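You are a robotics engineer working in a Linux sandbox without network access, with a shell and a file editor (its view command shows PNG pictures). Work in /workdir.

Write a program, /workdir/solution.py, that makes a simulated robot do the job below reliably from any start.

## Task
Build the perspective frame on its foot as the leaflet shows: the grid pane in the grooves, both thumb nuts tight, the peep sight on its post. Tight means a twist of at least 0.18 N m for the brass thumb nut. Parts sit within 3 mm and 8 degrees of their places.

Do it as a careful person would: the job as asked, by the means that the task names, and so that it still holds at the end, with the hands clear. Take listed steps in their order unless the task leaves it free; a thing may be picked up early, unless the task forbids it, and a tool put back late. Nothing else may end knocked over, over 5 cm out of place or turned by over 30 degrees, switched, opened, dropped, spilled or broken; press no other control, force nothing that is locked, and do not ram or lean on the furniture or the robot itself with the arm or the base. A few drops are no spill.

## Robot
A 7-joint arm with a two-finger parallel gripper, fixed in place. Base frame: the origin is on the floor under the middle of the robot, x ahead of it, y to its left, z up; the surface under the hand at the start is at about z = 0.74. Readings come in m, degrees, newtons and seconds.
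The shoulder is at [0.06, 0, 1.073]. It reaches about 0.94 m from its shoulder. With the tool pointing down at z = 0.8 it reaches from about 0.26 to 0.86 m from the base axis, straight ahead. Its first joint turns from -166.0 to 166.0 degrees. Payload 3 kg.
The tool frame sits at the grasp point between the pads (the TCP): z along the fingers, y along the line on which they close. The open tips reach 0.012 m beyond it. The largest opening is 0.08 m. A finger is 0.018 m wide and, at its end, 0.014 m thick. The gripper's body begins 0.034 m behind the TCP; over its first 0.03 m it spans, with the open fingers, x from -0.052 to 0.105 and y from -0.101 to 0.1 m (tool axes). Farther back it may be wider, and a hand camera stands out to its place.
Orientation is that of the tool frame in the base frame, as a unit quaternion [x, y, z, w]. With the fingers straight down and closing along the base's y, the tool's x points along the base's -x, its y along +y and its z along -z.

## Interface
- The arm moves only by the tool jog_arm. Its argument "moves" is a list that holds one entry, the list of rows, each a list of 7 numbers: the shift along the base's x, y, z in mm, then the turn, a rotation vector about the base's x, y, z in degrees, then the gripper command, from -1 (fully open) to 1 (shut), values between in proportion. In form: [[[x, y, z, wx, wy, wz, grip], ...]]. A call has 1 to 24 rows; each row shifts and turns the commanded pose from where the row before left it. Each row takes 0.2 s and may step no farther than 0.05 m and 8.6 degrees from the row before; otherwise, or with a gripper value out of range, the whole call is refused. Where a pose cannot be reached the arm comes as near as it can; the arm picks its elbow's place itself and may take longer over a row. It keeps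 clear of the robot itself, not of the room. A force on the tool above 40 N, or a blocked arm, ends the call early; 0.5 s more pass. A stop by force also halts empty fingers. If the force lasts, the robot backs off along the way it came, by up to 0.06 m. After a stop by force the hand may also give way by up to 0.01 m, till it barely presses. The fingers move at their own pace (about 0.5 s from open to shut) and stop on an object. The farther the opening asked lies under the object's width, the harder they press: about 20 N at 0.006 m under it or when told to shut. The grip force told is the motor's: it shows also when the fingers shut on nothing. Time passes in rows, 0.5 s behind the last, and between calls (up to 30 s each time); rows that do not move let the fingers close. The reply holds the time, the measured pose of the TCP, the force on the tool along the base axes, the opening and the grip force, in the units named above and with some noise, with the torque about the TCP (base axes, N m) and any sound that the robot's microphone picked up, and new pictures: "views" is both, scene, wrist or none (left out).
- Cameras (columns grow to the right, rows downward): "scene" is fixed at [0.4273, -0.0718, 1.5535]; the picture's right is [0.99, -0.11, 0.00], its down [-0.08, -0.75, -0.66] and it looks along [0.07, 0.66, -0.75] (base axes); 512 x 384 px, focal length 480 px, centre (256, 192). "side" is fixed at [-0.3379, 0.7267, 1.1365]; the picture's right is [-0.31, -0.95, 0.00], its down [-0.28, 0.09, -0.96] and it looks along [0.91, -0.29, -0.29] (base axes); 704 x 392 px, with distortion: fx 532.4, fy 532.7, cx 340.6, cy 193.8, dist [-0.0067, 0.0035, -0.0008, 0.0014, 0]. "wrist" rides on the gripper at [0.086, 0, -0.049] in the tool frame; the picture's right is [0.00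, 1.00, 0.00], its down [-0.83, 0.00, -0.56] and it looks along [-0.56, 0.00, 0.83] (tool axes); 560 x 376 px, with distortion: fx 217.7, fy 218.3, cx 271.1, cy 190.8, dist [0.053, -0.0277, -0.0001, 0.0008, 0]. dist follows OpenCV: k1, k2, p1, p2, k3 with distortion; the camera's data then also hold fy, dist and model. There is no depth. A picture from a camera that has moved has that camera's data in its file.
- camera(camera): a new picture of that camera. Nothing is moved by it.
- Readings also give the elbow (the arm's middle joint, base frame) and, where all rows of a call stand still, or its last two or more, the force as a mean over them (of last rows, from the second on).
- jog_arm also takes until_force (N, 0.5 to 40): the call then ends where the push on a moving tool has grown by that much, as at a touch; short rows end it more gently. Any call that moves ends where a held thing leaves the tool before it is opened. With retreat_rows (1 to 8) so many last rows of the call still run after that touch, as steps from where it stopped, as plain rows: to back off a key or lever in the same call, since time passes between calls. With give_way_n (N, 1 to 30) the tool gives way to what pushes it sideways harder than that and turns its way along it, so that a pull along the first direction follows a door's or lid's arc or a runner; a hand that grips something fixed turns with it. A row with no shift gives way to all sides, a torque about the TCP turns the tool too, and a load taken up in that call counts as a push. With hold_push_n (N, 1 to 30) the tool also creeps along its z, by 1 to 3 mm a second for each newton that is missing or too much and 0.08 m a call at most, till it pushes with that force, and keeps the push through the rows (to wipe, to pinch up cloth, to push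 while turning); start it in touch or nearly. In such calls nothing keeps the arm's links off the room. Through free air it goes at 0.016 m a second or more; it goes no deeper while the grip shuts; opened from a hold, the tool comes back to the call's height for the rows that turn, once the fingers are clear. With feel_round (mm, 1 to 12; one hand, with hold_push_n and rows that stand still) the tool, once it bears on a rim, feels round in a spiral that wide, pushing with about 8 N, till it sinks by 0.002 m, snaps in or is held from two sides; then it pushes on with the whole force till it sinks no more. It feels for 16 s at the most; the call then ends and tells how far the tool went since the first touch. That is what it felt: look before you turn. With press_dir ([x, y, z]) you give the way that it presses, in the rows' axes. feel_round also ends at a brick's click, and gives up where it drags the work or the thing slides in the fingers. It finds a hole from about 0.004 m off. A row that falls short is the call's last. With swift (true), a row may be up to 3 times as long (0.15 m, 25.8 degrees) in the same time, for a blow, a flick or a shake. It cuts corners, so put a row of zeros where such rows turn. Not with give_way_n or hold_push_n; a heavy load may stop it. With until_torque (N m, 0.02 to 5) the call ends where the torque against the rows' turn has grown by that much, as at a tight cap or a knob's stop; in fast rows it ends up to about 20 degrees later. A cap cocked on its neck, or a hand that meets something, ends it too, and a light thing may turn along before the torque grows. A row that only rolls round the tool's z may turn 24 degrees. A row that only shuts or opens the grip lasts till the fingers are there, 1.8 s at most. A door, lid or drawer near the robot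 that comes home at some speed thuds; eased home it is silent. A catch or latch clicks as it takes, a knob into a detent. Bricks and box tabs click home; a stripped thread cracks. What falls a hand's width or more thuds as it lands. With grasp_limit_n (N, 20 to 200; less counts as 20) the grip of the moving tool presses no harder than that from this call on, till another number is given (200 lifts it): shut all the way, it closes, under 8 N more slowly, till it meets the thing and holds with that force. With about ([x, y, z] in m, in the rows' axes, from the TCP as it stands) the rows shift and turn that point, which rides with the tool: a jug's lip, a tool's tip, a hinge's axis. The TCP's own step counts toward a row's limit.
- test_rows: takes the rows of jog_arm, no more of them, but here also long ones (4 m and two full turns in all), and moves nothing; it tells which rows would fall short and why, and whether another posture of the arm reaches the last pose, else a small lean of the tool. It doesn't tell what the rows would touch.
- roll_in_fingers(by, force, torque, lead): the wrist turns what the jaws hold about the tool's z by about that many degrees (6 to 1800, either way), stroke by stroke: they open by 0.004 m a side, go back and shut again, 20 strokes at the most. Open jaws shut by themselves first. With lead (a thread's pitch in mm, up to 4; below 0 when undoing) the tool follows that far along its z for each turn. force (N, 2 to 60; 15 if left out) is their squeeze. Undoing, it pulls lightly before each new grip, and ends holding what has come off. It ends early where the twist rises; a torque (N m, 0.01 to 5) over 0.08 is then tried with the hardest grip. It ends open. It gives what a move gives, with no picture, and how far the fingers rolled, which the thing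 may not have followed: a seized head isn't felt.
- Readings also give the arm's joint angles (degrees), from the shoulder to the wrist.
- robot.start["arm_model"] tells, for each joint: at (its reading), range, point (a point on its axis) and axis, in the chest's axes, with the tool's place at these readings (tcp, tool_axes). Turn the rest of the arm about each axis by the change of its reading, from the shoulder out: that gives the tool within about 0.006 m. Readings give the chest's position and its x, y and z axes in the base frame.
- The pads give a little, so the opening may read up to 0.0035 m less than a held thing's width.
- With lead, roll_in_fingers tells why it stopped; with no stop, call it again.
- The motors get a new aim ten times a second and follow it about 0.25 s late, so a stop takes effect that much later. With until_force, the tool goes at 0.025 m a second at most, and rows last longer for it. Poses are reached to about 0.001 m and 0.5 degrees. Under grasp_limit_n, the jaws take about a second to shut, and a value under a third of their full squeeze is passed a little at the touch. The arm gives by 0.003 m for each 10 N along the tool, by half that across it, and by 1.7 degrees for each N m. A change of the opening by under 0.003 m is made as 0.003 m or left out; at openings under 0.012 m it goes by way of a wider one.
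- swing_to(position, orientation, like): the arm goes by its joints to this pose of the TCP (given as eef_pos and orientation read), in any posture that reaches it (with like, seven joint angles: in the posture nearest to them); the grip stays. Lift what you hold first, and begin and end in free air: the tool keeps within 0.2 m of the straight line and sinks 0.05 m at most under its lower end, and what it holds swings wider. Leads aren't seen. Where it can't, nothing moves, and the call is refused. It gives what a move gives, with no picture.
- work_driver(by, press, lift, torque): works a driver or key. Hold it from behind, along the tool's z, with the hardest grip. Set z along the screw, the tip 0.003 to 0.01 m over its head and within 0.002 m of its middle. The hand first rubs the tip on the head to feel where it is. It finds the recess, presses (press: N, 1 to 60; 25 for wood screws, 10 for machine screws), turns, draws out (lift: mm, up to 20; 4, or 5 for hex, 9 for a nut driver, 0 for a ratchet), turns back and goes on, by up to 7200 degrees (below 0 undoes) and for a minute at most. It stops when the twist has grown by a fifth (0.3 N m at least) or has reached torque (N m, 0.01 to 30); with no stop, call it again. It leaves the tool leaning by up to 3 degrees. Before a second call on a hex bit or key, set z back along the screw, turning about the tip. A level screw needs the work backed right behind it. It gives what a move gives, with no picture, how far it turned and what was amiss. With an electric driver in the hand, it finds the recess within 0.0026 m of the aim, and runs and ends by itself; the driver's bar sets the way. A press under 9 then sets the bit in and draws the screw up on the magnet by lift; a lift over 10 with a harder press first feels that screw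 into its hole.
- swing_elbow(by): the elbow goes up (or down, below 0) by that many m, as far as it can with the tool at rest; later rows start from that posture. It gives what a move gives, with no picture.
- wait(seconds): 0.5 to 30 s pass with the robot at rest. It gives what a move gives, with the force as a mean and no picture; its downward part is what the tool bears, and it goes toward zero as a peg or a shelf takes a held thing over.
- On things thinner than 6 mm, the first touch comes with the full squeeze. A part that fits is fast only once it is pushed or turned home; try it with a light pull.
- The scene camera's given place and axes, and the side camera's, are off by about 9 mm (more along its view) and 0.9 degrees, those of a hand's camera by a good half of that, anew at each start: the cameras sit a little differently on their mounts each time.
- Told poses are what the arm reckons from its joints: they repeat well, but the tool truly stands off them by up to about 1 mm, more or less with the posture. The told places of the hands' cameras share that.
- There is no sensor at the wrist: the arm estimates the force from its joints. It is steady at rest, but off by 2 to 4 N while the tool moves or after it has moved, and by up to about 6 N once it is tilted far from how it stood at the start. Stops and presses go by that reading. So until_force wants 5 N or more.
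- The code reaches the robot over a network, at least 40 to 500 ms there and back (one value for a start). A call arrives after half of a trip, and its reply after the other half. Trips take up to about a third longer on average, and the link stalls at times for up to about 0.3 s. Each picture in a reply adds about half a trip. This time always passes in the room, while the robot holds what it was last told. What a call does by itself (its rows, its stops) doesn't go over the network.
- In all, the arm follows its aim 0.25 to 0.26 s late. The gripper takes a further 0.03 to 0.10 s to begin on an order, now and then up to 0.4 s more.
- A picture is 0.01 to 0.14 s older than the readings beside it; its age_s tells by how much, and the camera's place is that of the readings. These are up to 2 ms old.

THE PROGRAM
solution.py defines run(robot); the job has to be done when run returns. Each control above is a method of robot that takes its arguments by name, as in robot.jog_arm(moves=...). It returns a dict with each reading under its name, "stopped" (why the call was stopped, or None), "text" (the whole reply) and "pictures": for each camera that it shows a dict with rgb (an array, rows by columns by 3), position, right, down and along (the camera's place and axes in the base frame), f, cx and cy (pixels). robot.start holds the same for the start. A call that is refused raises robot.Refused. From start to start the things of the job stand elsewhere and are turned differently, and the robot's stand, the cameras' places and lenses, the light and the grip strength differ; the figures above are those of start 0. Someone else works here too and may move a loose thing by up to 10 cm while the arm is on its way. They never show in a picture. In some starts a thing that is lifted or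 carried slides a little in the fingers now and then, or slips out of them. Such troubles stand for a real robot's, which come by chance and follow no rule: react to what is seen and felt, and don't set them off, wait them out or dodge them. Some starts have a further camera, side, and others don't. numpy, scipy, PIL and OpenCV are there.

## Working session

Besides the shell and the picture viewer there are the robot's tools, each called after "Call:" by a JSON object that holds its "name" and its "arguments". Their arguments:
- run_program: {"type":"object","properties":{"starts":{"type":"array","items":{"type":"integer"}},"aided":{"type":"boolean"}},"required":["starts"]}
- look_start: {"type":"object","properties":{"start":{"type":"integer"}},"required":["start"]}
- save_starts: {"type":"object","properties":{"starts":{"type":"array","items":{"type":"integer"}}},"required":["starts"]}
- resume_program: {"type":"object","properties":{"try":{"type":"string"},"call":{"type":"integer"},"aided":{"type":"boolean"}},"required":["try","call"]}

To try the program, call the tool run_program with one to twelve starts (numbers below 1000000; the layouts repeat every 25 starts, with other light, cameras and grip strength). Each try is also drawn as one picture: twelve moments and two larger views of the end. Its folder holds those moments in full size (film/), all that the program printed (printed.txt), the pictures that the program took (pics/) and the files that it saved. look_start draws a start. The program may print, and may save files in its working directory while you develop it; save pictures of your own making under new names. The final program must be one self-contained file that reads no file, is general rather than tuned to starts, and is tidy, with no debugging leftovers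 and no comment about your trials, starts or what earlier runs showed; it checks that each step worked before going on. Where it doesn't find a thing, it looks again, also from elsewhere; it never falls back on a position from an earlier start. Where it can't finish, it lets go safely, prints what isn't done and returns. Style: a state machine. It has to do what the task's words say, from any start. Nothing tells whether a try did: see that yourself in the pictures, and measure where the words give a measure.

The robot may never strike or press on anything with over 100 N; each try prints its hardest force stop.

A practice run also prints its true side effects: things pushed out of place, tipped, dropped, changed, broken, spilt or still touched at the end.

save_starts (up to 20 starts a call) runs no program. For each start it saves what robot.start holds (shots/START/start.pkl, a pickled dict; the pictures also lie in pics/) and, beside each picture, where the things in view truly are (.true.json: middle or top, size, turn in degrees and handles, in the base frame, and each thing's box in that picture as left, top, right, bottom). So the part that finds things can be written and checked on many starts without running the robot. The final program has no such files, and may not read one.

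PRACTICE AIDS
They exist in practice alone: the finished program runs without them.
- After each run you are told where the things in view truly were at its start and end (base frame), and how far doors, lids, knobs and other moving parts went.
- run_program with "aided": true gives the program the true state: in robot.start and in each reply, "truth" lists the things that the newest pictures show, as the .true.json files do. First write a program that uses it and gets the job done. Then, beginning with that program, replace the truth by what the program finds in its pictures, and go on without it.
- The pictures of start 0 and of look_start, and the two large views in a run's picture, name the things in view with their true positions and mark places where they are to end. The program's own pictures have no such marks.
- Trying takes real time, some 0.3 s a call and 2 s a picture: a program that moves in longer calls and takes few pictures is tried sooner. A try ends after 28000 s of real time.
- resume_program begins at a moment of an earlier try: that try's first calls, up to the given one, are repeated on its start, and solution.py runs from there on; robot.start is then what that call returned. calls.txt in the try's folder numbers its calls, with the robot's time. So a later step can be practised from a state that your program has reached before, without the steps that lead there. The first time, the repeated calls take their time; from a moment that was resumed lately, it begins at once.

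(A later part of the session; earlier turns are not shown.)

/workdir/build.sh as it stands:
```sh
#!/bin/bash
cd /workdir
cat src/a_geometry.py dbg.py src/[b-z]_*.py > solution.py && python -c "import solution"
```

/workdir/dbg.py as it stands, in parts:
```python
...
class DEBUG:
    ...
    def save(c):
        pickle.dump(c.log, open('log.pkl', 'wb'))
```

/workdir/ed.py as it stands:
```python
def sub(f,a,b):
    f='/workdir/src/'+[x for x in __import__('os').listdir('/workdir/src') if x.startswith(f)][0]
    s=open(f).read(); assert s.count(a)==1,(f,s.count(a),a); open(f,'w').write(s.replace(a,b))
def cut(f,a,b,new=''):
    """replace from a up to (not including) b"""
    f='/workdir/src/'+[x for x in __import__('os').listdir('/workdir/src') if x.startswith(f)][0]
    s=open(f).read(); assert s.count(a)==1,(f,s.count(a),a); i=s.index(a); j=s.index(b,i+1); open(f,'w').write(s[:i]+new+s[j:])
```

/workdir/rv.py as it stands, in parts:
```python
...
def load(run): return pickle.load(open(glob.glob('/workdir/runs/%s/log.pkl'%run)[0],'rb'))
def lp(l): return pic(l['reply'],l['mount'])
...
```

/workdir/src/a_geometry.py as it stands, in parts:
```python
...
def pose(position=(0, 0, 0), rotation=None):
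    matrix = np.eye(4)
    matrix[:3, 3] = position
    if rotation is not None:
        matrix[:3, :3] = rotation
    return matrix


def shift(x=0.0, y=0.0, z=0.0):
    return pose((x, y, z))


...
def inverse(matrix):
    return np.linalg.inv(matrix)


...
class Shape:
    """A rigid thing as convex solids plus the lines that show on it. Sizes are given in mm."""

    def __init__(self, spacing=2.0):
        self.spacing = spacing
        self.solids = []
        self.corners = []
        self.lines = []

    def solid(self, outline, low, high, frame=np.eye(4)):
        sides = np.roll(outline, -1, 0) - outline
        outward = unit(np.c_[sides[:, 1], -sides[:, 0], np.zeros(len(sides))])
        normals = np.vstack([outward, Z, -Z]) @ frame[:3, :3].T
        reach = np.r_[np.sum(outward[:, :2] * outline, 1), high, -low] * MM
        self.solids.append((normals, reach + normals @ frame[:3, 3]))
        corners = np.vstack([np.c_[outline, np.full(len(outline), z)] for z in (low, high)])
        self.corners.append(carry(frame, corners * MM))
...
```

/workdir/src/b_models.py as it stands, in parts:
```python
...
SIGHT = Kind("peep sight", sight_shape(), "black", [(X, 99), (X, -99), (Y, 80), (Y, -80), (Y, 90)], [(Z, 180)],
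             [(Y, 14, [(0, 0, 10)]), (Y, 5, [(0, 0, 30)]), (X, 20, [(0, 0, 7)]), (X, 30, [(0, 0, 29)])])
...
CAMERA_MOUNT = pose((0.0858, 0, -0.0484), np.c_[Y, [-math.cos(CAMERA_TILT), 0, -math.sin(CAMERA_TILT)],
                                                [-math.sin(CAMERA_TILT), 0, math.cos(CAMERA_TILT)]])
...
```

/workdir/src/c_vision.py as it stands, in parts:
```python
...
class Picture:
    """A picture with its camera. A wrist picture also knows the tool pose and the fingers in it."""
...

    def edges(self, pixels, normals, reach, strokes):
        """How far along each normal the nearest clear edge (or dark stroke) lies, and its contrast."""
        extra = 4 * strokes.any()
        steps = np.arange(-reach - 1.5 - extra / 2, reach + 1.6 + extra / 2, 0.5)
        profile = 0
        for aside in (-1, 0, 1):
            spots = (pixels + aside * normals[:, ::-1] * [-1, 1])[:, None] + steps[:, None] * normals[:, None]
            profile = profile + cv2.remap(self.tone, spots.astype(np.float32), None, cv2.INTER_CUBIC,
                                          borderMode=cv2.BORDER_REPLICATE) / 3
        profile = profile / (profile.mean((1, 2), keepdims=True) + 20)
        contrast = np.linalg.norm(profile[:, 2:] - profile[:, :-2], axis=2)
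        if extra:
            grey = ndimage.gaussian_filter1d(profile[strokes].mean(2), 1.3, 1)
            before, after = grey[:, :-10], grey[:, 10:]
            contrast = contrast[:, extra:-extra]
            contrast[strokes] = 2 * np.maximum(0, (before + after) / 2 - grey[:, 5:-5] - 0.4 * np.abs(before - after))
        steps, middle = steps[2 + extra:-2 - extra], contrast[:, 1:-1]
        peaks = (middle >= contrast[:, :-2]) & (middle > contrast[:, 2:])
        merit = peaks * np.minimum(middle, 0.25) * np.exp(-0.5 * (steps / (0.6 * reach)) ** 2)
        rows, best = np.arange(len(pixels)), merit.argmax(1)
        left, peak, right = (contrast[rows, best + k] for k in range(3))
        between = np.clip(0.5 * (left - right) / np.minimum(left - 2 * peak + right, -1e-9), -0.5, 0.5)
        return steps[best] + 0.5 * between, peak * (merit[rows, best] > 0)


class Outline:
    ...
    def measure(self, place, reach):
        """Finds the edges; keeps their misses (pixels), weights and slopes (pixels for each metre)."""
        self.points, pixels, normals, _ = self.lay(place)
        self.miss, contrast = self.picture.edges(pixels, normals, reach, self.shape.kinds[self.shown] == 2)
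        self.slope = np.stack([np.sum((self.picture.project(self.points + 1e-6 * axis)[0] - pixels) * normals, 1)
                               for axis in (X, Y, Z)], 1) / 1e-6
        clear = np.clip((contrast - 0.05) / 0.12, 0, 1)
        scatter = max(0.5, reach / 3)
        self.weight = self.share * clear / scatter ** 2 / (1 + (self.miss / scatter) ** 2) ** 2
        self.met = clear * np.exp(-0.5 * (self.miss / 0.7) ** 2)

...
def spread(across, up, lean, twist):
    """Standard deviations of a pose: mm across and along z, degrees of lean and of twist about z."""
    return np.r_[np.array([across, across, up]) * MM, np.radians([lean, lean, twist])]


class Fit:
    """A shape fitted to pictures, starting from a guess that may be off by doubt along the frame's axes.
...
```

```bash
cd /workdir && ls -la runs/031_start214 | head -20; du -sh runs/031_start214; grep -v "^   \.\|truth" runs/031_start214/debug.txt | cut -c1-160 | head -150
```

```text
total 3700
drwxr-xr-x  4 agent agent    4096 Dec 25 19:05 .
drwxr-xr-x 97 agent agent    4096 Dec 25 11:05 ..
-rw-r--r--  1 agent agent  180421 Jan  1  1970 calls.txt
-rw-r--r--  1 agent agent 1103039 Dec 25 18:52 debug.txt
drwxr-xr-x  2 agent agent    4096 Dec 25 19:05 film
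-rw-r--r--  1 agent agent 1501032 Jan  1  1970 film.png
drwxr-xr-x  2 agent agent  262144 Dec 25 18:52 pics
-rw-r--r--  1 agent agent       0 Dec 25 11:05 printed.txt
-rw-r--r--  1 agent agent  592368 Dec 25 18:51 snaps.pkl
-rw-r--r--  1 agent agent  114753 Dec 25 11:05 solution.py
901M	runs/031_start214
== carry the grid pane call 116
  seating 6.0 0.014 (57.7,59.8,149.0) z[-0.13  0.04 -0.99] x-180
  REFUSED it found no way there; nothing moved
  hold 0.30 [-0.00 0.07 0.03 | -0.13 -0.09 0.12] slid 0.30 [-0.00 0.07 0.03 | -0.13 -0.09 0.12] 
  foot 0.96 151 [0.37 0.30 -0.30 | 0.01 -0.03 -0.07]
  scene steady 0.60 best 0.60 n130 [0.26 0.06 -1.03 | 0.15 0.21 -0.09]
== slot the grid pane call 121
  over     [-2.17 0.12 2.55 | -0.14 2.26 -0.03] h 115.1 (5.1) lean 3.8 t 281 F [ 0.1 -0.6 -2.1] 
  first    [-3.19 0.01 3.01 | -0.06 2.69 -0.07] h 106.9 (-3.1) lean 3.5 t 286 F [-0.1 -1.3 -2.8] 
  pushed   [0.81 0.90 2.83 | -0.02 2.58 -0.03] h 107.0 (-3.0) lean 3.5 t 288 F [-1.9 -1.2 -2.9] 
  second   [1.78 -0.01 0.09 | -0.12 -0.09 -0.15] h 106.0 (-4.0) lean 3.5 t 293 F [-1.1 -1.3 -1.8] 
  entered  [0.25 -3.20 -0.16 | -0.70 -0.32 0.08] h 94.8 (-15.2) lean 4.7 t 296 F [ 0.1 -5.2 -0. ] 
  lowered  [-0.07 -1.52 -0.01 | -0.16 -0.06 -0.03] h 3.6 (-106.4) lean 2.4 t 300 F [ 1.   4.  -2.3] : the force on the tool changed b
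== inspect the grid pane call 129
  foot 0.92 149 [0.10 0.05 -0.32 | 0.02 -0.01 -0.04]
  inspect 0.83 200 [-0.66 -0.66 0.39 | -0.46 0.25 0.09]
== choose the grid pane call 130
== find the head rail call 130
  guess head rail ('0.65 0.65', '(-244.7,-151.4,18.8) z[ 0.01  0.   -1.  ] x-78')
== choose the head rail call 138
== pick the head rail call 138
  picking 16.6 (-229.2,-221.7,18.9) z[ 0.01  0.   -1.  ] x-78 grasp [72. -0.  6.] 0.018000000000000002 0.036 
  refit 0.65 0.74 [0.13 0.06 0.01 | -0.75 -0.11 0.03] [0.30 0.17 -0.28 | 0.00 -0.01 -0.01]
  opening 17.3
== examine the head rail call 145
  hold 0.66 [-0.03 0.28 -0.09 | 0.00 0.19 0.09] slid 0.67 [-0.05 0.28 -0.08 | 0.07 0.19 0.12] 
== carry the head rail call 146
  seating 3.0 0.027 (72.4,60.1,164.9) z[ 0.    0.04 -1.  ] x-0
  hold 0.74 [-0.04 0.31 -0.02 | 0.06 0.05 0.10] slid 0.81 [-0.43 0.30 0.12 | 0.22 0.01 0.14] 
  foot 0.90 148 [-0.33 -0.34 0.22 | -0.02 0.00 0.08]
== insert the head rail call 149
  over     [0.18 0.54 0.22 | 0.24 0.19 -0.17] h 25.6 (5.6) lean 2.8 t 347 F [-0.8  0.1 -1.2] 
== press the head rail call 150
  lowered  [-0.46 0.30 0.14 | -0.09 0.12 -0.06] h 19.0 (-1.0) lean 2.7 t 349 F [ 0.1 -0.3 -0.4]  the force on the tool changed by
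  lowered  [-0.32 0.16 0.15 | -0.08 0.12 -0.06] h 18.9 (-1.1) lean 2.7 t 350 F [-0.   0.  -0.6]  the force on the tool changed by
  hold 0.75 [-0.05 0.32 -0.07 | 0.05 0.01 0.08] slid 0.85 [-0.83 0.32 0.33 | 0.19 0.01 0.14] 
  wiggled  [-0.26 0.59 -0.01 | -0.08 0.01 -0.14] h 15.2 (-4.8) lean 2.6 t 356 F [-1.1  1.2 -1.6] 
  lowered  [-0.28 0.61 0.18 | 0.07 0.16 -0.14] h 10.0 (-10.0) lean 2.5 t 358 F [-1.7 -0.1 -0.4]  the force on the tool changed by
  hold 0.76 [-0.03 0.32 -0.00 | 0.05 0.08 0.00] slid 0.81 [-0.32 0.29 0.09 | 0.30 -0.05 0.00] 
  wiggled  [0.09 0.12 0.27 | -0.19 0.22 0.03] h 7.3 (-12.7) lean 2.5 t 364 F [-1.2 -0.4 -1.2] 
  lowered  [0.17 0.31 0.13 | -0.13 0.11 0.04] h 5.8 (-14.2) lean 2.5 t 366 F [-1.6  0.3 -0.5]  the force on the tool changed by
  hold 0.73 [-0.04 0.31 0.03 | 0.10 0.11 0.02] slid 0.78 [-0.39 0.28 0.28 | 0.43 0.06 0.03] 
  wiggled  [0.24 0.42 -0.13 | 0.08 -0.09 -0.09] h 5.3 (-14.7) lean 2.5 t 372 F [-1.1 -0.4  3.8] 
  lowered  [0.32 0.34 -0.18 | -0.03 -0.13 -0.08] h 5.5 (-14.5) lean 2.5 t 374 F [-0.8 -0.4  0.3]  the force on the tool changed by
  hold 0.74 [-0.02 0.31 0.04 | 0.07 0.14 0.02] slid 0.78 [-0.25 0.28 0.20 | 0.42 0.16 0.03] 
  felt     [1.06 -0.57 -0.19 | 0.22 -0.18 -0.23] h 5.6 (-14.4) lean 2.5 t 377 F [-0.4  3.3 -0.8]  it sank and bears again, or is h
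  lowered  [0.73 -0.02 0.32 | 0.05 0.24 -0.24] h 5.5 (-14.5) lean 2.5 t 379 F [-0.3 -0.4 -0.5]  the force on the tool changed by
  hold 0.72 [-0.03 0.30 0.06 | 0.05 0.17 0.05] slid 0.77 [-0.45 0.29 0.41 | 0.20 0.13 0.09] 
SETBACK the head rail does not go in
== recover the head rail call 166
== find the head rail call 168
  guess head rail ('0.69 0.69', '(-0.0,59.7,164.6) z[ 0.   -0.01  1.  ] x-0')
== choose the head rail call 175
== choose the head rail call 175
== find the right thumb nut call 175
  guess thumb nut ('0.64 0.64', '(227.8,-118.0,19.8) z[0. 0. 1.] x-136')
== choose the right thumb nut call 181
== pick the right thumb nut call 181
  picking 16.9 (227.8,-118.0,28.8) z[-0. -0. -1.] x-33 grasp [ 0.  0. 16.] 0.0273 0.039 
  refit 0.69 0.81 [0.12 -0.07 0.01 | -0.07 0.06 0.51] [0.13 -0.03 0.05 | -0.00 0.00 0.17]
  opening 27.1
== examine the right thumb nut call 188
  hold 0.78 [0.02 0.28 0.02 | -0.13 0.22 -0.00] slid 0.80 [0.64 0.26 -0.42 | -0.48 0.60 -0.03] 
== carry the right thumb nut call 189
  seating 3.0 0.037 (90.0,59.2,187.6) z[ 0.    0.05 -1.  ] x-26
  hold 0.79 [0.03 0.25 0.04 | -0.17 0.21 -0.00] slid 0.80 [0.68 0.22 -0.41 | -0.45 0.75 -0.03] 
  foot 0.92 144 [0.36 -0.16 0.02 | -0.01 0.01 -0.05]
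== insert the right thumb nut call 192
  over     [-0.15 0.31 -0.01 | 0.12 -0.15 -0.21] h 13.0 (5.0) lean 2.6 t 432 F [-0.4  0.7  0.2] 
== tighten the right thumb nut call 193
  lowered  [-0.14 0.07 -0.00 | 0.15 0.06 -0.12] h 5.7 (-2.3) lean 2.4 t 434 F [-0.4  2.9  1.3]  the force on the tool changed by
  rolled ['fingers rolled: 737.0', 'strokes: 7'] z 3.9
  rolled ['fingers rolled: 1026.0', 'strokes: 7'] z 1.4
  rolled ['fingers rolled: 443.0', 'strokes: 5', 'stopped: the twist at the wrist rose to the torque asked for'] z 1.5
  rolled ['fingers rolled: 93.0', 'strokes: 3', 'stopped: the twist at the wrist rose to the torque asked for'] z 1.9
== inspect the right thumb nut call 200
  foot 0.91 130 [0.57 -0.31 0.06 | -0.01 -0.01 0.14]
  inspect 0.80 62 [0.39 0.12 -0.45 | 0.30 0.34 0.41]
== choose the right thumb nut call 201
== find the left thumb nut call 201
  guess thumb nut ('0.77 0.77', '(333.8,-109.8,20.0) z[-0.  0.  1.] x-165')
== choose the left thumb nut call 208
== pick the left thumb nut call 208
  picking 29.1 (333.8,-109.7,29.0) z[ 0. -0. -1.] x-62 grasp [ 0. -0. 16.] 0.0273 0.045 
  refit 0.76 0.79 [0.16 -0.03 0.00 | -0.17 -0.09 0.40] [0.26 -0.03 -0.02 | -0.00 0.00 0.09]
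  opening 27.1
== examine the left thumb nut call 215
  hold 0.86 [0.02 0.31 -0.01 | 0.03 0.06 -0.00] slid 0.87 [0.32 0.29 -0.23 | 0.01 0.26 -0.03] 
== carry the left thumb nut call 216
  seating 9.0 0.037 (-89.2,57.5,187.3) z[ 0.    0.13 -0.99] x-26
  hold 0.78 [-0.01 0.24 0.01 | -0.16 0.20 -0.00] slid 0.77 [0.02 0.22 -0.02 | -0.39 0.40 -0.02] 
  foot 0.89 56 [-0.16 -0.28 -0.04 | 0.00 -0.00 0.02]
== insert the left thumb nut call 219
  over     [-0.31 0.58 -0.07 | -0.10 0.02 -0.17] h 13.4 (5.4) lean 7.3 t 659 F [-0.3 -0.8 -1.3] 
== tighten the left thumb nut call 220
  lowered  [-0.32 0.46 -0.05 | 0.03 0.02 -0.10] h 7.1 (-0.9) lean 7.2 t 661 F [-1.1  1.8 -0.1]  the force on the tool changed by
  rolled ['fingers rolled: 850.0', 'strokes: 8', 'stopped: it turns too hard, or the strokes slip, at about 0.'] z 15.3
  rolled ['fingers rolled: 0.0', 'strokes: 0', 'stopped: the jaws are shut, and hold nothing'] z 15.3
  rolled ['fingers rolled: 0.0', 'strokes: 0', 'stopped: the jaws are shut, and hold nothing'] z 15.3
  rolled ['fingers rolled: 0.0', 'strokes: 0', 'stopped: the jaws are shut, and hold nothing'] z 15.3
  rolled ['fingers rolled: 0.0', 'strokes: 0', 'stopped: the jaws are shut, and hold nothing'] z 15.3
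  rolled ['fingers rolled: 0.0', 'strokes: 0', 'stopped: the jaws are shut, and hold nothing'] z 15.3
  rolled ['fingers rolled: 0.0', 'strokes: 0', 'stopped: the jaws are shut, and hold nothing'] z 15.3
  rolled ['fingers rolled: 0.0', 'strokes: 0', 'stopped: the jaws are shut, and hold nothing'] z 15.3
SETBACK the left thumb nut does not get tight
== recover the left thumb nut call 231
== review the left thumb nut call 232
  guess post ('0.71 0.71', '(200.1,-0.2,51.6) z[-0.01  0.    1.  ] x1')
  guess peep sight ('0.72 0.72', '(298.2,3.6,35.2) z[-0.   -0.01  1.  ] x-78')
  guess thumb nut ('0.74 0.74', '(-90.7,60.2,181.6) z[0.01 0.   1.  ] x0')
== choose the left thumb nut call 251
== find the left thumb nut call 251
  guess thumb nut ('0.81 0.81', '(-91.0,60.2,181.2) z[0.01 0.01 1.  ] x1')
== choose the left thumb nut call 257
== pick the left thumb nut call 257
  picking 43.7 (-90.9,60.3,184.2) z[-0.07  0.2  -0.98] x-166 grasp [-0.  0. 10.] 0.0273 0.045 on course
  refit 0.74 0.74 [0.25 0.34 0.12 | 0.83 -0.71 0.48] [0.14 0.24 -0.03 | -0.00 0.00 0.10]
  opening 27.6
== tighten the left thumb nut call 263
  lowered  [-1.31 1.42 0.01 | 0.05 0.03 0.59] h 3.1 (-4.9) lean 0.2 t 815 F [-2.3  5.  -0.7]  the force on the tool changed by
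  rolled ['fingers rolled: 263.0', 'strokes: 6'] z 4.8
  rolled ['fingers rolled: 1080.0', 'strokes: 7'] z 4.3
  rolled ['fingers rolled: 184.0', 'strokes: 5', 'stopped: the twist at the wrist rose to the torque asked for'] z 5.1
  rolled ['fingers rolled: 85.0', 'strokes: 3', 'stopped: the twist at the wrist rose to the torque asked for'] z 5.4
== inspect the left thumb nut call 270
  foot 0.66 51 [-1.22 0.06 -0.07 | 0.01 0.05 -0.09]
  inspect 0.82 63 [-0.25 1.09 0.43 | -0.76 0.22 0.23]
== choose the left thumb nut call 271
== pick the post call 271
  picking 0.5 (200.1,-0.2,57.3) z[ 0.01 -0.   -1.  ] x1 grasp [-0.  0. 41.] 0.01 0.028 
  refit 0.64 0.49 [-0.21 0.01 -0.23 | 0.11 0.36 -0.26] [0.16 0.00 -0.01 | -0.00 0.00 -0.19]
  opening 9.6
== examine the post call 279
  hold 0.79 [0.03 0.35 0.24 | -0.03 0.25 0.02] slid 0.84 [-1.03 0.35 0.34 | -0.02 1.95 0.13] 
== carry the post call 280
  seating 0 0.02 (-0.5,-69.0,64.2) z[ 0. -0. -1.] x-0
  hold 0.61 [-0.03 0.30 -0.16 | 0.06 -0.01 0.01] slid 0.76 [-1.41 0.31 -0.24 | 0.00 -0.72 0.06] 
  foot 0.87 52 [0.27 1.34 -0.08 | 0.02 0.00 -0.03]
== insert the post call 283
  over     [-0.06 0.22 0.00 | 0.07 0.30 -0.17] h 19.2 (5.2) lean 0.1 t 1043 F [-1.6 -0.5 -0.6] 
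== press the post call 284
  lowered  [-0.22 0.68 0.00 | 0.07 0.30 -0.07] h -1.0 (-15.0) lean 0.1 t 1047 F [-0.7 -3.   3.8] 
== inspect the post call 288
  foot 0.81 76 [0.15 0.30 -0.01 | -0.00 -0.00 -0.08]
  inspect 0.68 76 [-0.35 0.21 -0.48 | 0.18 0.06 0.19]
== choose the post call 289
== pick the peep sight call 289
  picking 0.7 (299.0,-0.4,43.2) z[ 0.    0.01 -1.  ] x-78 grasp [ 4. -0. 30.] 0.005 0.023 
  refit 0.54 0.29 [0.09 -0.48 0.32 | -0.37 -0.40 -0.71] [-0.39 -0.11 0.04 | 0.00 0.00 -0.16]
== find the peep sight call 294
```

```bash
cd /workdir && grep -v "^   \.\|truth" runs/031_start214/debug.txt | cut -c1-160 | sed -n '150,200p'; grep -v "^   \.\|truth" runs/031_start214/debug.txt | tail -8 | cut -c1-160; df -h /workdir | tail -1; rm -rf runs/031_start214/pics/*[0-9][0-9][0-9][0-9]* ; du -sh runs/031_start214; ls runs/031_start214/pics | wc -l
```

```text
== find the peep sight call 294
  guess peep sight ('0.40 0.40', '(297.8,4.5,34.9) z[-0.    0.01  1.  ] x-79')
  search peep sight ('0.49', '(52.2,105.1,35.1) z[ 0.65 -0.61  0.46] x28')
== choose the peep sight call 301
== pick the peep sight call 301
SETBACK there is no way to grasp the peep sight
== recover the peep sight call 301
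== review the peep sight call 302
  guess post ('0.82 0.82', '(-0.5,-67.2,57.8) z[-0. -0.  1.] x1')
  guess peep sight None
  search peep sight ('0.77', '(298.5,4.2,34.4) z[ 0. -0.  1.] x-79')
== choose the peep sight call 320
== choose the post call 320
== find the peep sight call 320
  guess peep sight ('0.41 0.41', '(297.5,4.4,35.1) z[-0.    0.01  1.  ] x-79')
  search peep sight ('0.43', '(297.7,4.4,34.8) z[ 0. -0.  1.] x-79')
SETBACK the peep sight is not where it seemed to be
== recover the peep sight call 326
== review the peep sight call 327
  guess post ('0.82 0.82', '(-0.5,-67.2,57.7) z[-0. -0.  1.] x0')
  guess peep sight None
  search peep sight ('0.76', '(298.5,4.0,34.5) z[ 0. -0.  1.] x-79')
== choose the peep sight call 345
== choose the post call 345
== find the peep sight call 345
  guess peep sight ('0.40 0.40', '(297.8,4.5,34.9) z[-0.    0.01  1.  ] x-79')
  search peep sight ('0.53', '(51.8,113.4,25.8) z[ 0.94  0.07 -0.32] x111')
== choose the peep sight call 351
== pick the peep sight call 351
SETBACK there is no way to grasp the peep sight
== recover the peep sight call 351
== review the peep sight call 352
  guess post ('0.82 0.82', '(-0.5,-67.0,57.7) z[-0.   -0.01  1.  ] x1')
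  guess peep sight None
  search peep sight ('0.77', '(298.7,4.1,34.5) z[ 0. -0.  1.] x-79')
== choose the peep sight call 370
== choose the post call 370
== find the peep sight call 370
  guess peep sight ('0.42 0.42', '(297.8,4.4,35.2) z[-0.    0.01  1.  ] x-79')
  search peep sight ('0.43', '(297.8,4.4,35.0) z[ 0. -0.  1.] x100')
SETBACK the peep sight is not where it seemed to be
== recover the peep sight call 376
== review the peep sight call 377
  guess post ('0.81 0.81', '(-0.5,-67.3,57.7) z[ 0. -0.  1.] x1')
  guess peep sight None
  search peep sight ('0.77', '(298.5,4.2,34.4) z[ 0. -0.  1.] x-78')
== choose the peep sight call 395
== choose the post call 395
== find the peep sight call 395
  guess peep sight ('0.41 0.41', '(297.8,4.3,35.0) z[-0.    0.01  1.  ] x-79')
  search peep sight ('0.44', '(297.9,4.3,34.7) z[ 0. -0.  1.] x-79')
== review the peep sight call 7852
  guess post ('0.82 0.82', '(-0.3,-67.1,57.7) z[-0. -0.  1.] x-0')
  guess peep sight None
  search peep sight ('0.76', '(298.6,4.0,34.5) z[ 0. -0.  1.] x-78')
== choose the peep sight call 7870
== choose the post call 7870
== find the peep sight call 7870
  guess peep sight ('0.41 0.41', '(297.6,4.5,35.0) z[-0.01  0.01  1.  ] x-79')
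/dev/vda        252G  6.3G   75G   8% /
93M	runs/031_start214
708
```

```bash
cd /workdir && ls runs/031_start214/pics | sed -n '60,110p' | tr '\n' ' '; sed -n '170,190p' runs/031_start214/calls.txt | cut -c1-100; cat rv.py | head -40
```

```text
262_wrist.png 279_wrist.json 279_wrist.png 281_wrist.json 281_wrist.png 283_wrist.json 283_wrist.png 285_wrist.json 285_wrist.png 288_wrist.json 288_wrist.png 290_wrist.json 290_wrist.png 292_wrist.json 292_wrist.png 294_wrist.json 294_wrist.png 296_wrist.json 296_wrist.png 298_wrist.json 298_wrist.png 300_wrist.json 300_wrist.png 302_wrist.json 302_wrist.png 305_wrist.json 305_wrist.png 319_wrist.json 319_wrist.png 323_wrist.json 323_wrist.png 328_wrist.json 328_wrist.png 331_wrist.json 331_wrist.png 337_wrist.json 337_wrist.png 342_wrist.json 342_wrist.png 345_wrist.json 345_wrist.png 347_wrist.json 347_wrist.png 350_wrist.json 350_wrist.png 353_wrist.json 353_wrist.png 355_wrist.json 355_wrist.png 357_wrist.json 357_wrist.png 170 383.7 s swing_to
171 384.9 s jog_arm
172 385.7 s jog_arm
173 391.6 s swing_to
174 392.4 s jog_arm
175 395.8 s swing_to
176 396.5 s jog_arm
177 400.1 s swing_to
178 400.8 s jog_arm
179 406.1 s swing_to
180 406.9 s jog_arm
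181 409.0 s swing_to
182 409.8 s jog_arm
183 414.3 s jog_arm
184 416.0 s swing_to
185 416.8 s jog_arm
186 417.8 s jog_arm
187 419.4 s jog_arm
188 420.4 s jog_arm
189 422.7 s jog_arm
190 423.5 s jog_arm
from off import *
SH={k.name:k.shape for k in (SILL,RAIL,STILE,PANE,NUT,POST,SIGHT)}; SH['foot']=FOOT
KD={k.name:k for k in (SILL,RAIL,STILE,PANE,NUT,POST,SIGHT)}
def load(run): return pickle.load(open(glob.glob('/workdir/runs/%s/log.pkl'%run)[0],'rb'))
def lp(l): return pic(l['reply'],l['mount'])
def bycall(L,c): return next(l for l in L if l['call']==c)
if __name__=='__main__':
    L=load(sys.argv[1]); sc=float(os.environ.get('S',2)); ims=[]
    for c in sys.argv[2:]:
        raw=c.endswith('r'); l=bycall(L,int(c.rstrip('r')))
        ims.append(draw(lp(l),[] if raw else [(SH[n],T) for n,T in l['fits']],sc))
    sheet(ims,'v/a.png',cols=int(os.environ.get('C',1 if sc>=2 else 2)))
START=pickle.load(open('/workdir/shots/0/start.pkl','rb'))
def bench_of(l):
    b=Bench(); b.board,b.foot=l['board'],l['foot']
    for p,(n,T,s) in zip(b.parts,l['parts']): p.place=T; p.seat=s or None
    return b
```

```bash
cd /workdir && python -c "
from PIL import Image
n=[292,294,296,298,300,302,305]
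import glob
fs=sorted(glob.glob('runs/031_start214/pics/*_wrist.png'))
print([f.split('/')[-1][:3] for f in fs[24:44]])
"; grep -n "^   \.\(29[0-9]\|30[01]\) " runs/031_start214/debug.txt | cut -c1-80
```

```text
['248', '250', '253', '258', '262', '279', '281', '283', '285', '288', '290', '292', '294', '296', '298', '300', '302', '305', '319', '323']
355:   .290 t1053 [ -0.7 -67.9 175.2] F [-0.1 -0.6 -1.1] T [ 0.18 -0.21  0.25] o
356:   .291 t1055 [298.9  -0.9 118. ] F [-0.6 -0.4 -1.9] T [ 0.18 -0.2   0.28] o
357:   .292 t1056 [298.4  -0.3  88.3] F [-0.4 -0.3 -1.6] T [ 0.11 -0.18  0.16] o
358:   .293 t1058 [298.5  -0.3  88.4] F [-0.5 -0.2 -1.1] T [ 0.13 -0.2   0.16] o
359:   .294 t1058 [298.5  -0.3  88.4] F [-0.4 -0.3 -1.1] T [ 0.13 -0.19  0.17] o
362:   .295 t1061 [291.8  -2.3 135.6] F [-1.4 -0.  -1.3] T [-0.07 -0.17  0.1 ] o
363:   .296 t1062 [291.8  -2.6 135.2] F [-1.4 -0.1 -1.4] T [-0.01 -0.15  0.1 ] o
364:   .297 t1063 [291.7  -2.5 135.2] F [-1.4 -0.  -1.5] T [-0.02 -0.16  0.1 ] o
365:   .298 t1066 [306.1   1.6 135.3] F [-0.9  0.5 -1.6] T [-0.05 -0.12  0.37] o
366:   .299 t1067 [306.    1.5 135.2] F [-1.1  0.6 -1.5] T [-0.07 -0.14  0.39] o
367:   .300 t1072 [289.4   6.1 135.4] F [-0.1  0.2 -1.2] T [-0.01 -0.16  0.32] o
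368:   .301 t1073 [289.4   6.1 135.4] F [-0.1  0.2 -1.2] T [-0.01 -0.16  0.32] o
```

```bash
cd /workdir && ls runs/031_start214/pics/*_wrist.png | sed 's/.*\///; s/_wrist.png//' | head -60 | tr '\n' ' '; grep -n "wrist\|views" runs/031_start214/calls.txt | head -3; sed -n '300,312p' runs/031_start214/calls.txt
```

```text
151 162 166 169 171 174 180 183 188 191 195 199 202 207 209 212 214 216 218 222 227 230 242 245 248 250 253 258 262 279 281 283 285 288 290 292 294 296 298 300 302 305 319 323 328 331 337 342 345 347 350 353 355 357 359 361 363 365 367 369 300 1067.2 s jog_arm
301 1072.4 s swing_to
302 1073.2 s jog_arm
303 1088.9 s jog_arm
304 1090.5 s swing_to
305 1091.3 s jog_arm
306 1093.8 s swing_to
307 1094.6 s jog_arm
308 1097.6 s swing_to
309 1098.4 s jog_arm
310 1100.6 s swing_to
311 1101.5 s jog_arm
312 1103.4 s swing_to
```

```bash
cd /workdir && python -c "
from PIL import Image
ims=[Image.open('runs/031_start214/pics/%d_wrist.png'%n) for n in (342,345,347,350)]
S=Image.new('RGB',(1120,752))
for i,m in enumerate(ims): S.paste(m,((i%2)*560,(i//2)*376))
S.save('v/a.png')"
```

```text
(no output)
```

View /workdir/v/a.png

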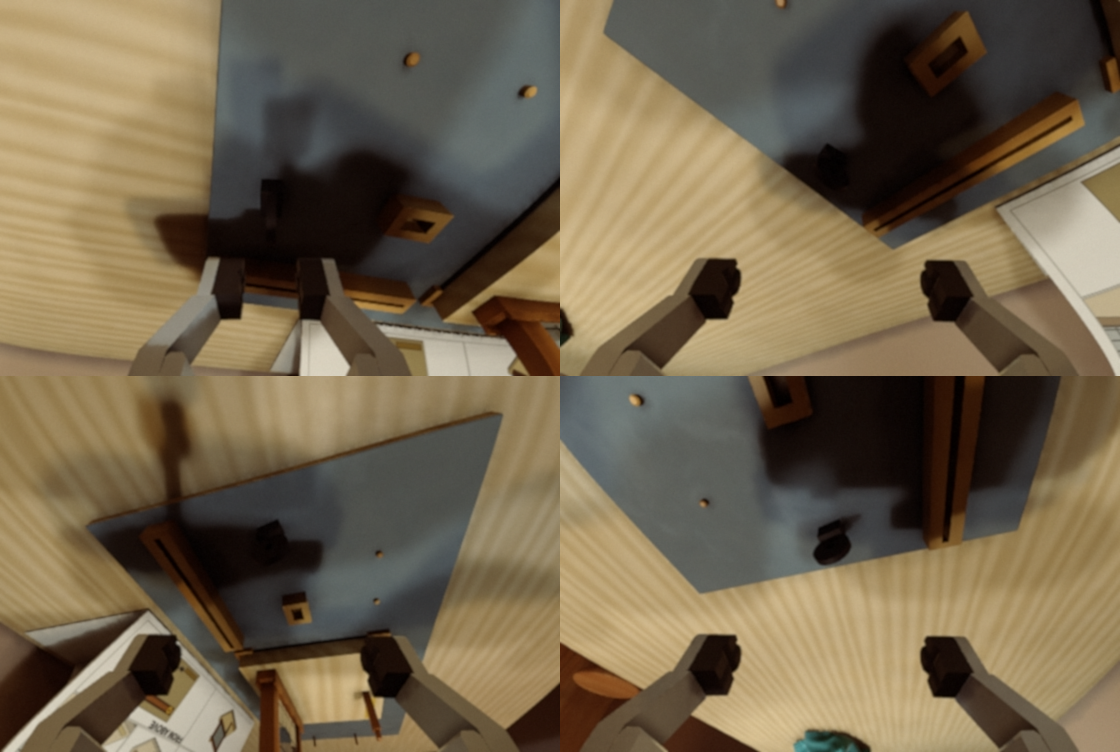

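```bash
cd /workdir && grep -h "^calibration" runs/02[0-9]*/debug.txt runs/030*/debug.txt | awk '{print $2}' | sort -n | tr '\n' ' '; cat off.py | head -30; cat > e1.py <<'EOF'
from ed import *
sub('a','''    """A rigid thing as convex solids plus the lines that show on it. Sizes are given in mm."""

    def __init__(self, spacing=2.0):
        self.spacing = spacing
''','''    """A rigid thing as convex solids plus the lines that show on it. Sizes are given in mm.

    gloom is the brightness under which edges on it count for less, as they might be mere grain.
    """

    def __init__(self, spacing=2.0, gloom=20):
        self.spacing, self.gloom = spacing, gloom
''')
sub('c','def edges(self, pixels, normals, reach, strokes):','def edges(self, pixels, normals, reach, strokes, gloom):')
sub('c','keepdims=True) + 20)','keepdims=True) + gloom)')
sub('c','self.shape.kinds[self.shown] == 2)','self.shape.kinds[self.shown] == 2, self.shape.gloom)')
EOF
python e1.py && ./build.sh && cat > t30.py <<'EOF'
from rv import *
import json
from PIL import Image
S=pickle.load(open('runs/031_start214/snaps.pkl','rb'))
s=S[(294,'find')]; mount=s['fields']['mount']; place=s['parts'][8][0]
class A: pass
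pics=[]
for n,op in ((342,.023),(345,.08),(347,.08),(350,.08)):
    d=json.load(open('runs/031_start214/pics/%d_wrist.json'%n)); d['rgb']=np.array(Image.open('runs/031_start214/pics/%d_wrist.png'%n).convert('RGB'))
    if n==342: print({k:v for k,v in d.items() if k!='rgb'})
    pics.append(d)
pickle.dump((pics,mount,place),open('t30.pkl','wb'))
EOF
python t30.py
```

```text
0.80 0.82 0.82 0.83 0.83 0.84 0.84 0.84 0.85 0.86 0.86 0.86 0.86 0.87 0.87 0.87 0.87 0.87 0.88 0.88 0.88 0.88 0.88 0.88 0.88 0.89 0.89 0.89 0.89 0.90 import pickle,glob,time,os,sys,types
for f in sorted(glob.glob('/workdir/src/*.py')):
    exec(compile(open(f).read(),f,'exec'))
    if f.endswith('a_geometry.py'): exec(open('/workdir/dbg.py').read())
DEBUG.out=sys.stdout
from vw import sheet,Image
def fake(r): return types.SimpleNamespace(pose=pose(r['eef_pos'],Rotation.from_quat(r['orientation']).as_matrix()),opening=r['opening'])
def pic(r,mount=CAMERA_MOUNT): return Picture(r['pictures']['wrist'],fake(r),mount)
def surveys(): return sorted(glob.glob('/workdir/runs/00[89]_*/log.pkl'))
def draw(p,things,scale=2,gam=0.7,flip=True,crop=None):
    im=cv2.resize((255*(p.rgb/255.)**gam).astype(np.uint8),None,fx=scale,fy=scale,interpolation=cv2.INTER_CUBIC)
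    for s,T in things:
        o=Outline(p,s,T,[t for t in things if t[1] is not T or t[0] is not s])
        if not len(o.shown): continue
        for u,sh in zip((o.lay(T)[1]+0.5)*scale-0.5,o.share): cv2.circle(im,(int(round(u[0]*16)),int(round(u[1]*16))),10,(0,255,0) if sh>0.16 else (255,0,255),-1,cv2.LINE_AA,4)
    if crop is not None:
        c=p.project(np.array(crop[0]))[0]*scale; r=int(crop[1]*scale); im=cv2.getRectSubPix(im,(2*r,2*r),(float(np.clip(round(c[0]),0,im.shape[1]-1)),float(np.clip(round(c[1]),0,im.shape[0]-1))))
    return im[::-1,::-1].copy() if flip else im
{'position': [0.696, 0.3076, 0.8758], 'right': [-0.8355, 0.5495, -0.0068], 'down': [0.449, 0.6897, 0.5682], 'along': [0.3169, 0.4717, -0.8228], 'f': 217.7, 'cx': 271.1, 'cy': 190.8, 'fy': 218.3, 'dist': [0.053, -0.0277, -0.0001, 0.0008, 0], 'model': 'radial', 'age_s': 0.033}
```

```bash
cd /workdir && cat > t31.py <<'EOF'
from rv import *
pics,mount,place=pickle.load(open('t30.pkl','rb'))
P=[]
for d,op in zip(pics,(.023,.08,.08,.08)):
    R=Rotation.from_matrix(np.c_[d['right'],d['down'],d['along']]).as_matrix(); T=pose(d['position'],R)@inverse(CAMERA_MOUNT)
    P.append(Picture(d,types.SimpleNamespace(pose=T,opening=op),mount))
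rng=np.random.default_rng(0)
G=(20,10,6,3)
def test(P,place,things=[]):
    out=[]
    for g in G:
        SIGHT.shape.gloom=g
        f=Fit(P,SIGHT.shape,place,spread(1.5,1,1.5,3),things)
        fs=[Fit(P,SIGHT.shape,shift(x,y)@place,spread(4,.5,.1,8),things,(6,4,3,2,1.5,1.5)).support for x,y in ((.03,0),(-.03,0),(0,.03),(0,-.03),(.05,.05),(-.05,.05))]
        out.append('%.2f/%.2f'%(f.support,max(fs)))
    return ' '.join(out)
print(test(P[:1],place),'|',test(P[1:],place))
for r in sorted(glob.glob('runs/02[0-3]_*')):
    L=load(r.split('/')[1]); l=[l for l in L if l['seat']=='the peep sight' and l['fits'] and l['fits'][0][0]=='peep sight' and l['hold'] is None]
    if not l: continue
    l0=l[0]; l1=l[-1]
    print(r[5:],test([lp(l0)],l0['fits'][0][1]),'|',test([lp(x) for x in L[:9]],l0['fits'][0][1]) )
EOF
timeout 400 python t31.py
```

```text
0.29/0.05 0.42/0.07 0.55/0.08 0.41/0.17 | 0.38/0.06 0.45/0.09 0.53/0.12 0.63/0.18
020_start202 0.46/0.11 0.59/0.17 0.65/0.20 0.71/0.28 | 0.26/0.11 0.27/0.12 0.27/0.12 0.27/0.12
020_start206 0.65/0.09 0.70/0.11 0.73/0.11 0.77/0.13 | 0.22/0.10 0.24/0.11 0.25/0.12 0.26/0.12
021_start200 0.32/0.09 0.48/0.14 0.56/0.21 0.65/0.33 | 0.22/0.10 0.23/0.11 0.24/0.11 0.24/0.11
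021_start201 0.72/0.14 0.74/0.15 0.78/0.16 0.86/0.16 | 0.30/0.18 0.36/0.20 0.39/0.21 0.41/0.22
021_start207 0.66/0.16 0.75/0.20 0.80/0.23 0.84/0.27 | 0.25/0.17 0.28/0.18 0.30/0.19 0.31/0.18
021_start208 0.72/0.14 0.77/0.17 0.80/0.19 0.83/0.21 | 0.26/0.10 0.28/0.10 0.28/0.11 0.30/0.11
021_start209 0.35/0.27 0.66/0.13 0.77/0.18 0.81/0.25 | 0.44/0.12 0.39/0.13 0.24/0.13 0.25/0.14
021_start210 0.68/0.08 0.74/0.10 0.81/0.12 0.86/0.09 | 0.38/0.11 0.41/0.11 0.44/0.12 0.46/0.12
021_start211 0.66/0.08 0.71/0.15 0.75/0.24 0.81/0.40 | 0.33/0.17 0.35/0.23 0.39/0.28 0.45/0.33
021_start212 0.17/0.11 0.41/0.12 0.49/0.13 0.46/0.15 | 0.20/0.08 0.22/0.09 0.23/0.09 0.24/0.09
021_start213 0.57/0.16 0.66/0.19 0.71/0.20 0.76/0.23 | 0.34/0.10 0.36/0.12 0.36/0.12 0.37/0.12
021_start215 0.66/0.14 0.79/0.17 0.82/0.19 0.86/0.21 | 0.18/0.14 0.22/0.16 0.24/0.17 0.27/0.18
022_start216 0.76/0.24 0.80/0.25 0.83/0.21 0.87/0.21 | 0.22/0.12 0.24/0.14 0.26/0.15 0.28/0.16
023_start217 0.59/0.11 0.71/0.17 0.77/0.26 0.80/0.40 | 0.16/0.15 0.22/0.19 0.27/0.23 0.33/0.28
023_start218 0.44/0.16 0.55/0.16 0.63/0.25 0.74/0.37 | 0.30/0.33 0.33/0.34 0.36/0.35 0.38/0.36
023_start219 0.70/0.08 0.82/0.10 0.87/0.13 0.88/0.17 | 0.21/0.14 0.23/0.15 0.24/0.15 0.25/0.15
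023_start220 0.77/0.16 0.87/0.21 0.89/0.24 0.90/0.29 | 0.35/0.12 0.38/0.14 0.40/0.14 0.41/0.15
023_start221 0.54/0.09 0.64/0.16 0.73/0.24 0.78/0.36 | 0.32/0.11 0.35/0.13 0.36/0.13 0.37/0.14
023_start222 0.45/0.24 0.61/0.24 0.66/0.26 0.71/0.22 | 0.47/0.11 0.48/0.11 0.48/0.11 0.48/0.11
023_start223 0.32/0.15 0.43/0.15 0.55/0.16 0.70/0.20 | 0.24/0.13 0.29/0.14 0.31/0.15 0.33/0.15
023_start224 0.34/0.23 0.53/0.27 0.66/0.24 0.78/0.27 | 0.30/0.15 0.32/0.16 0.35/0.16 0.36/0.16
```

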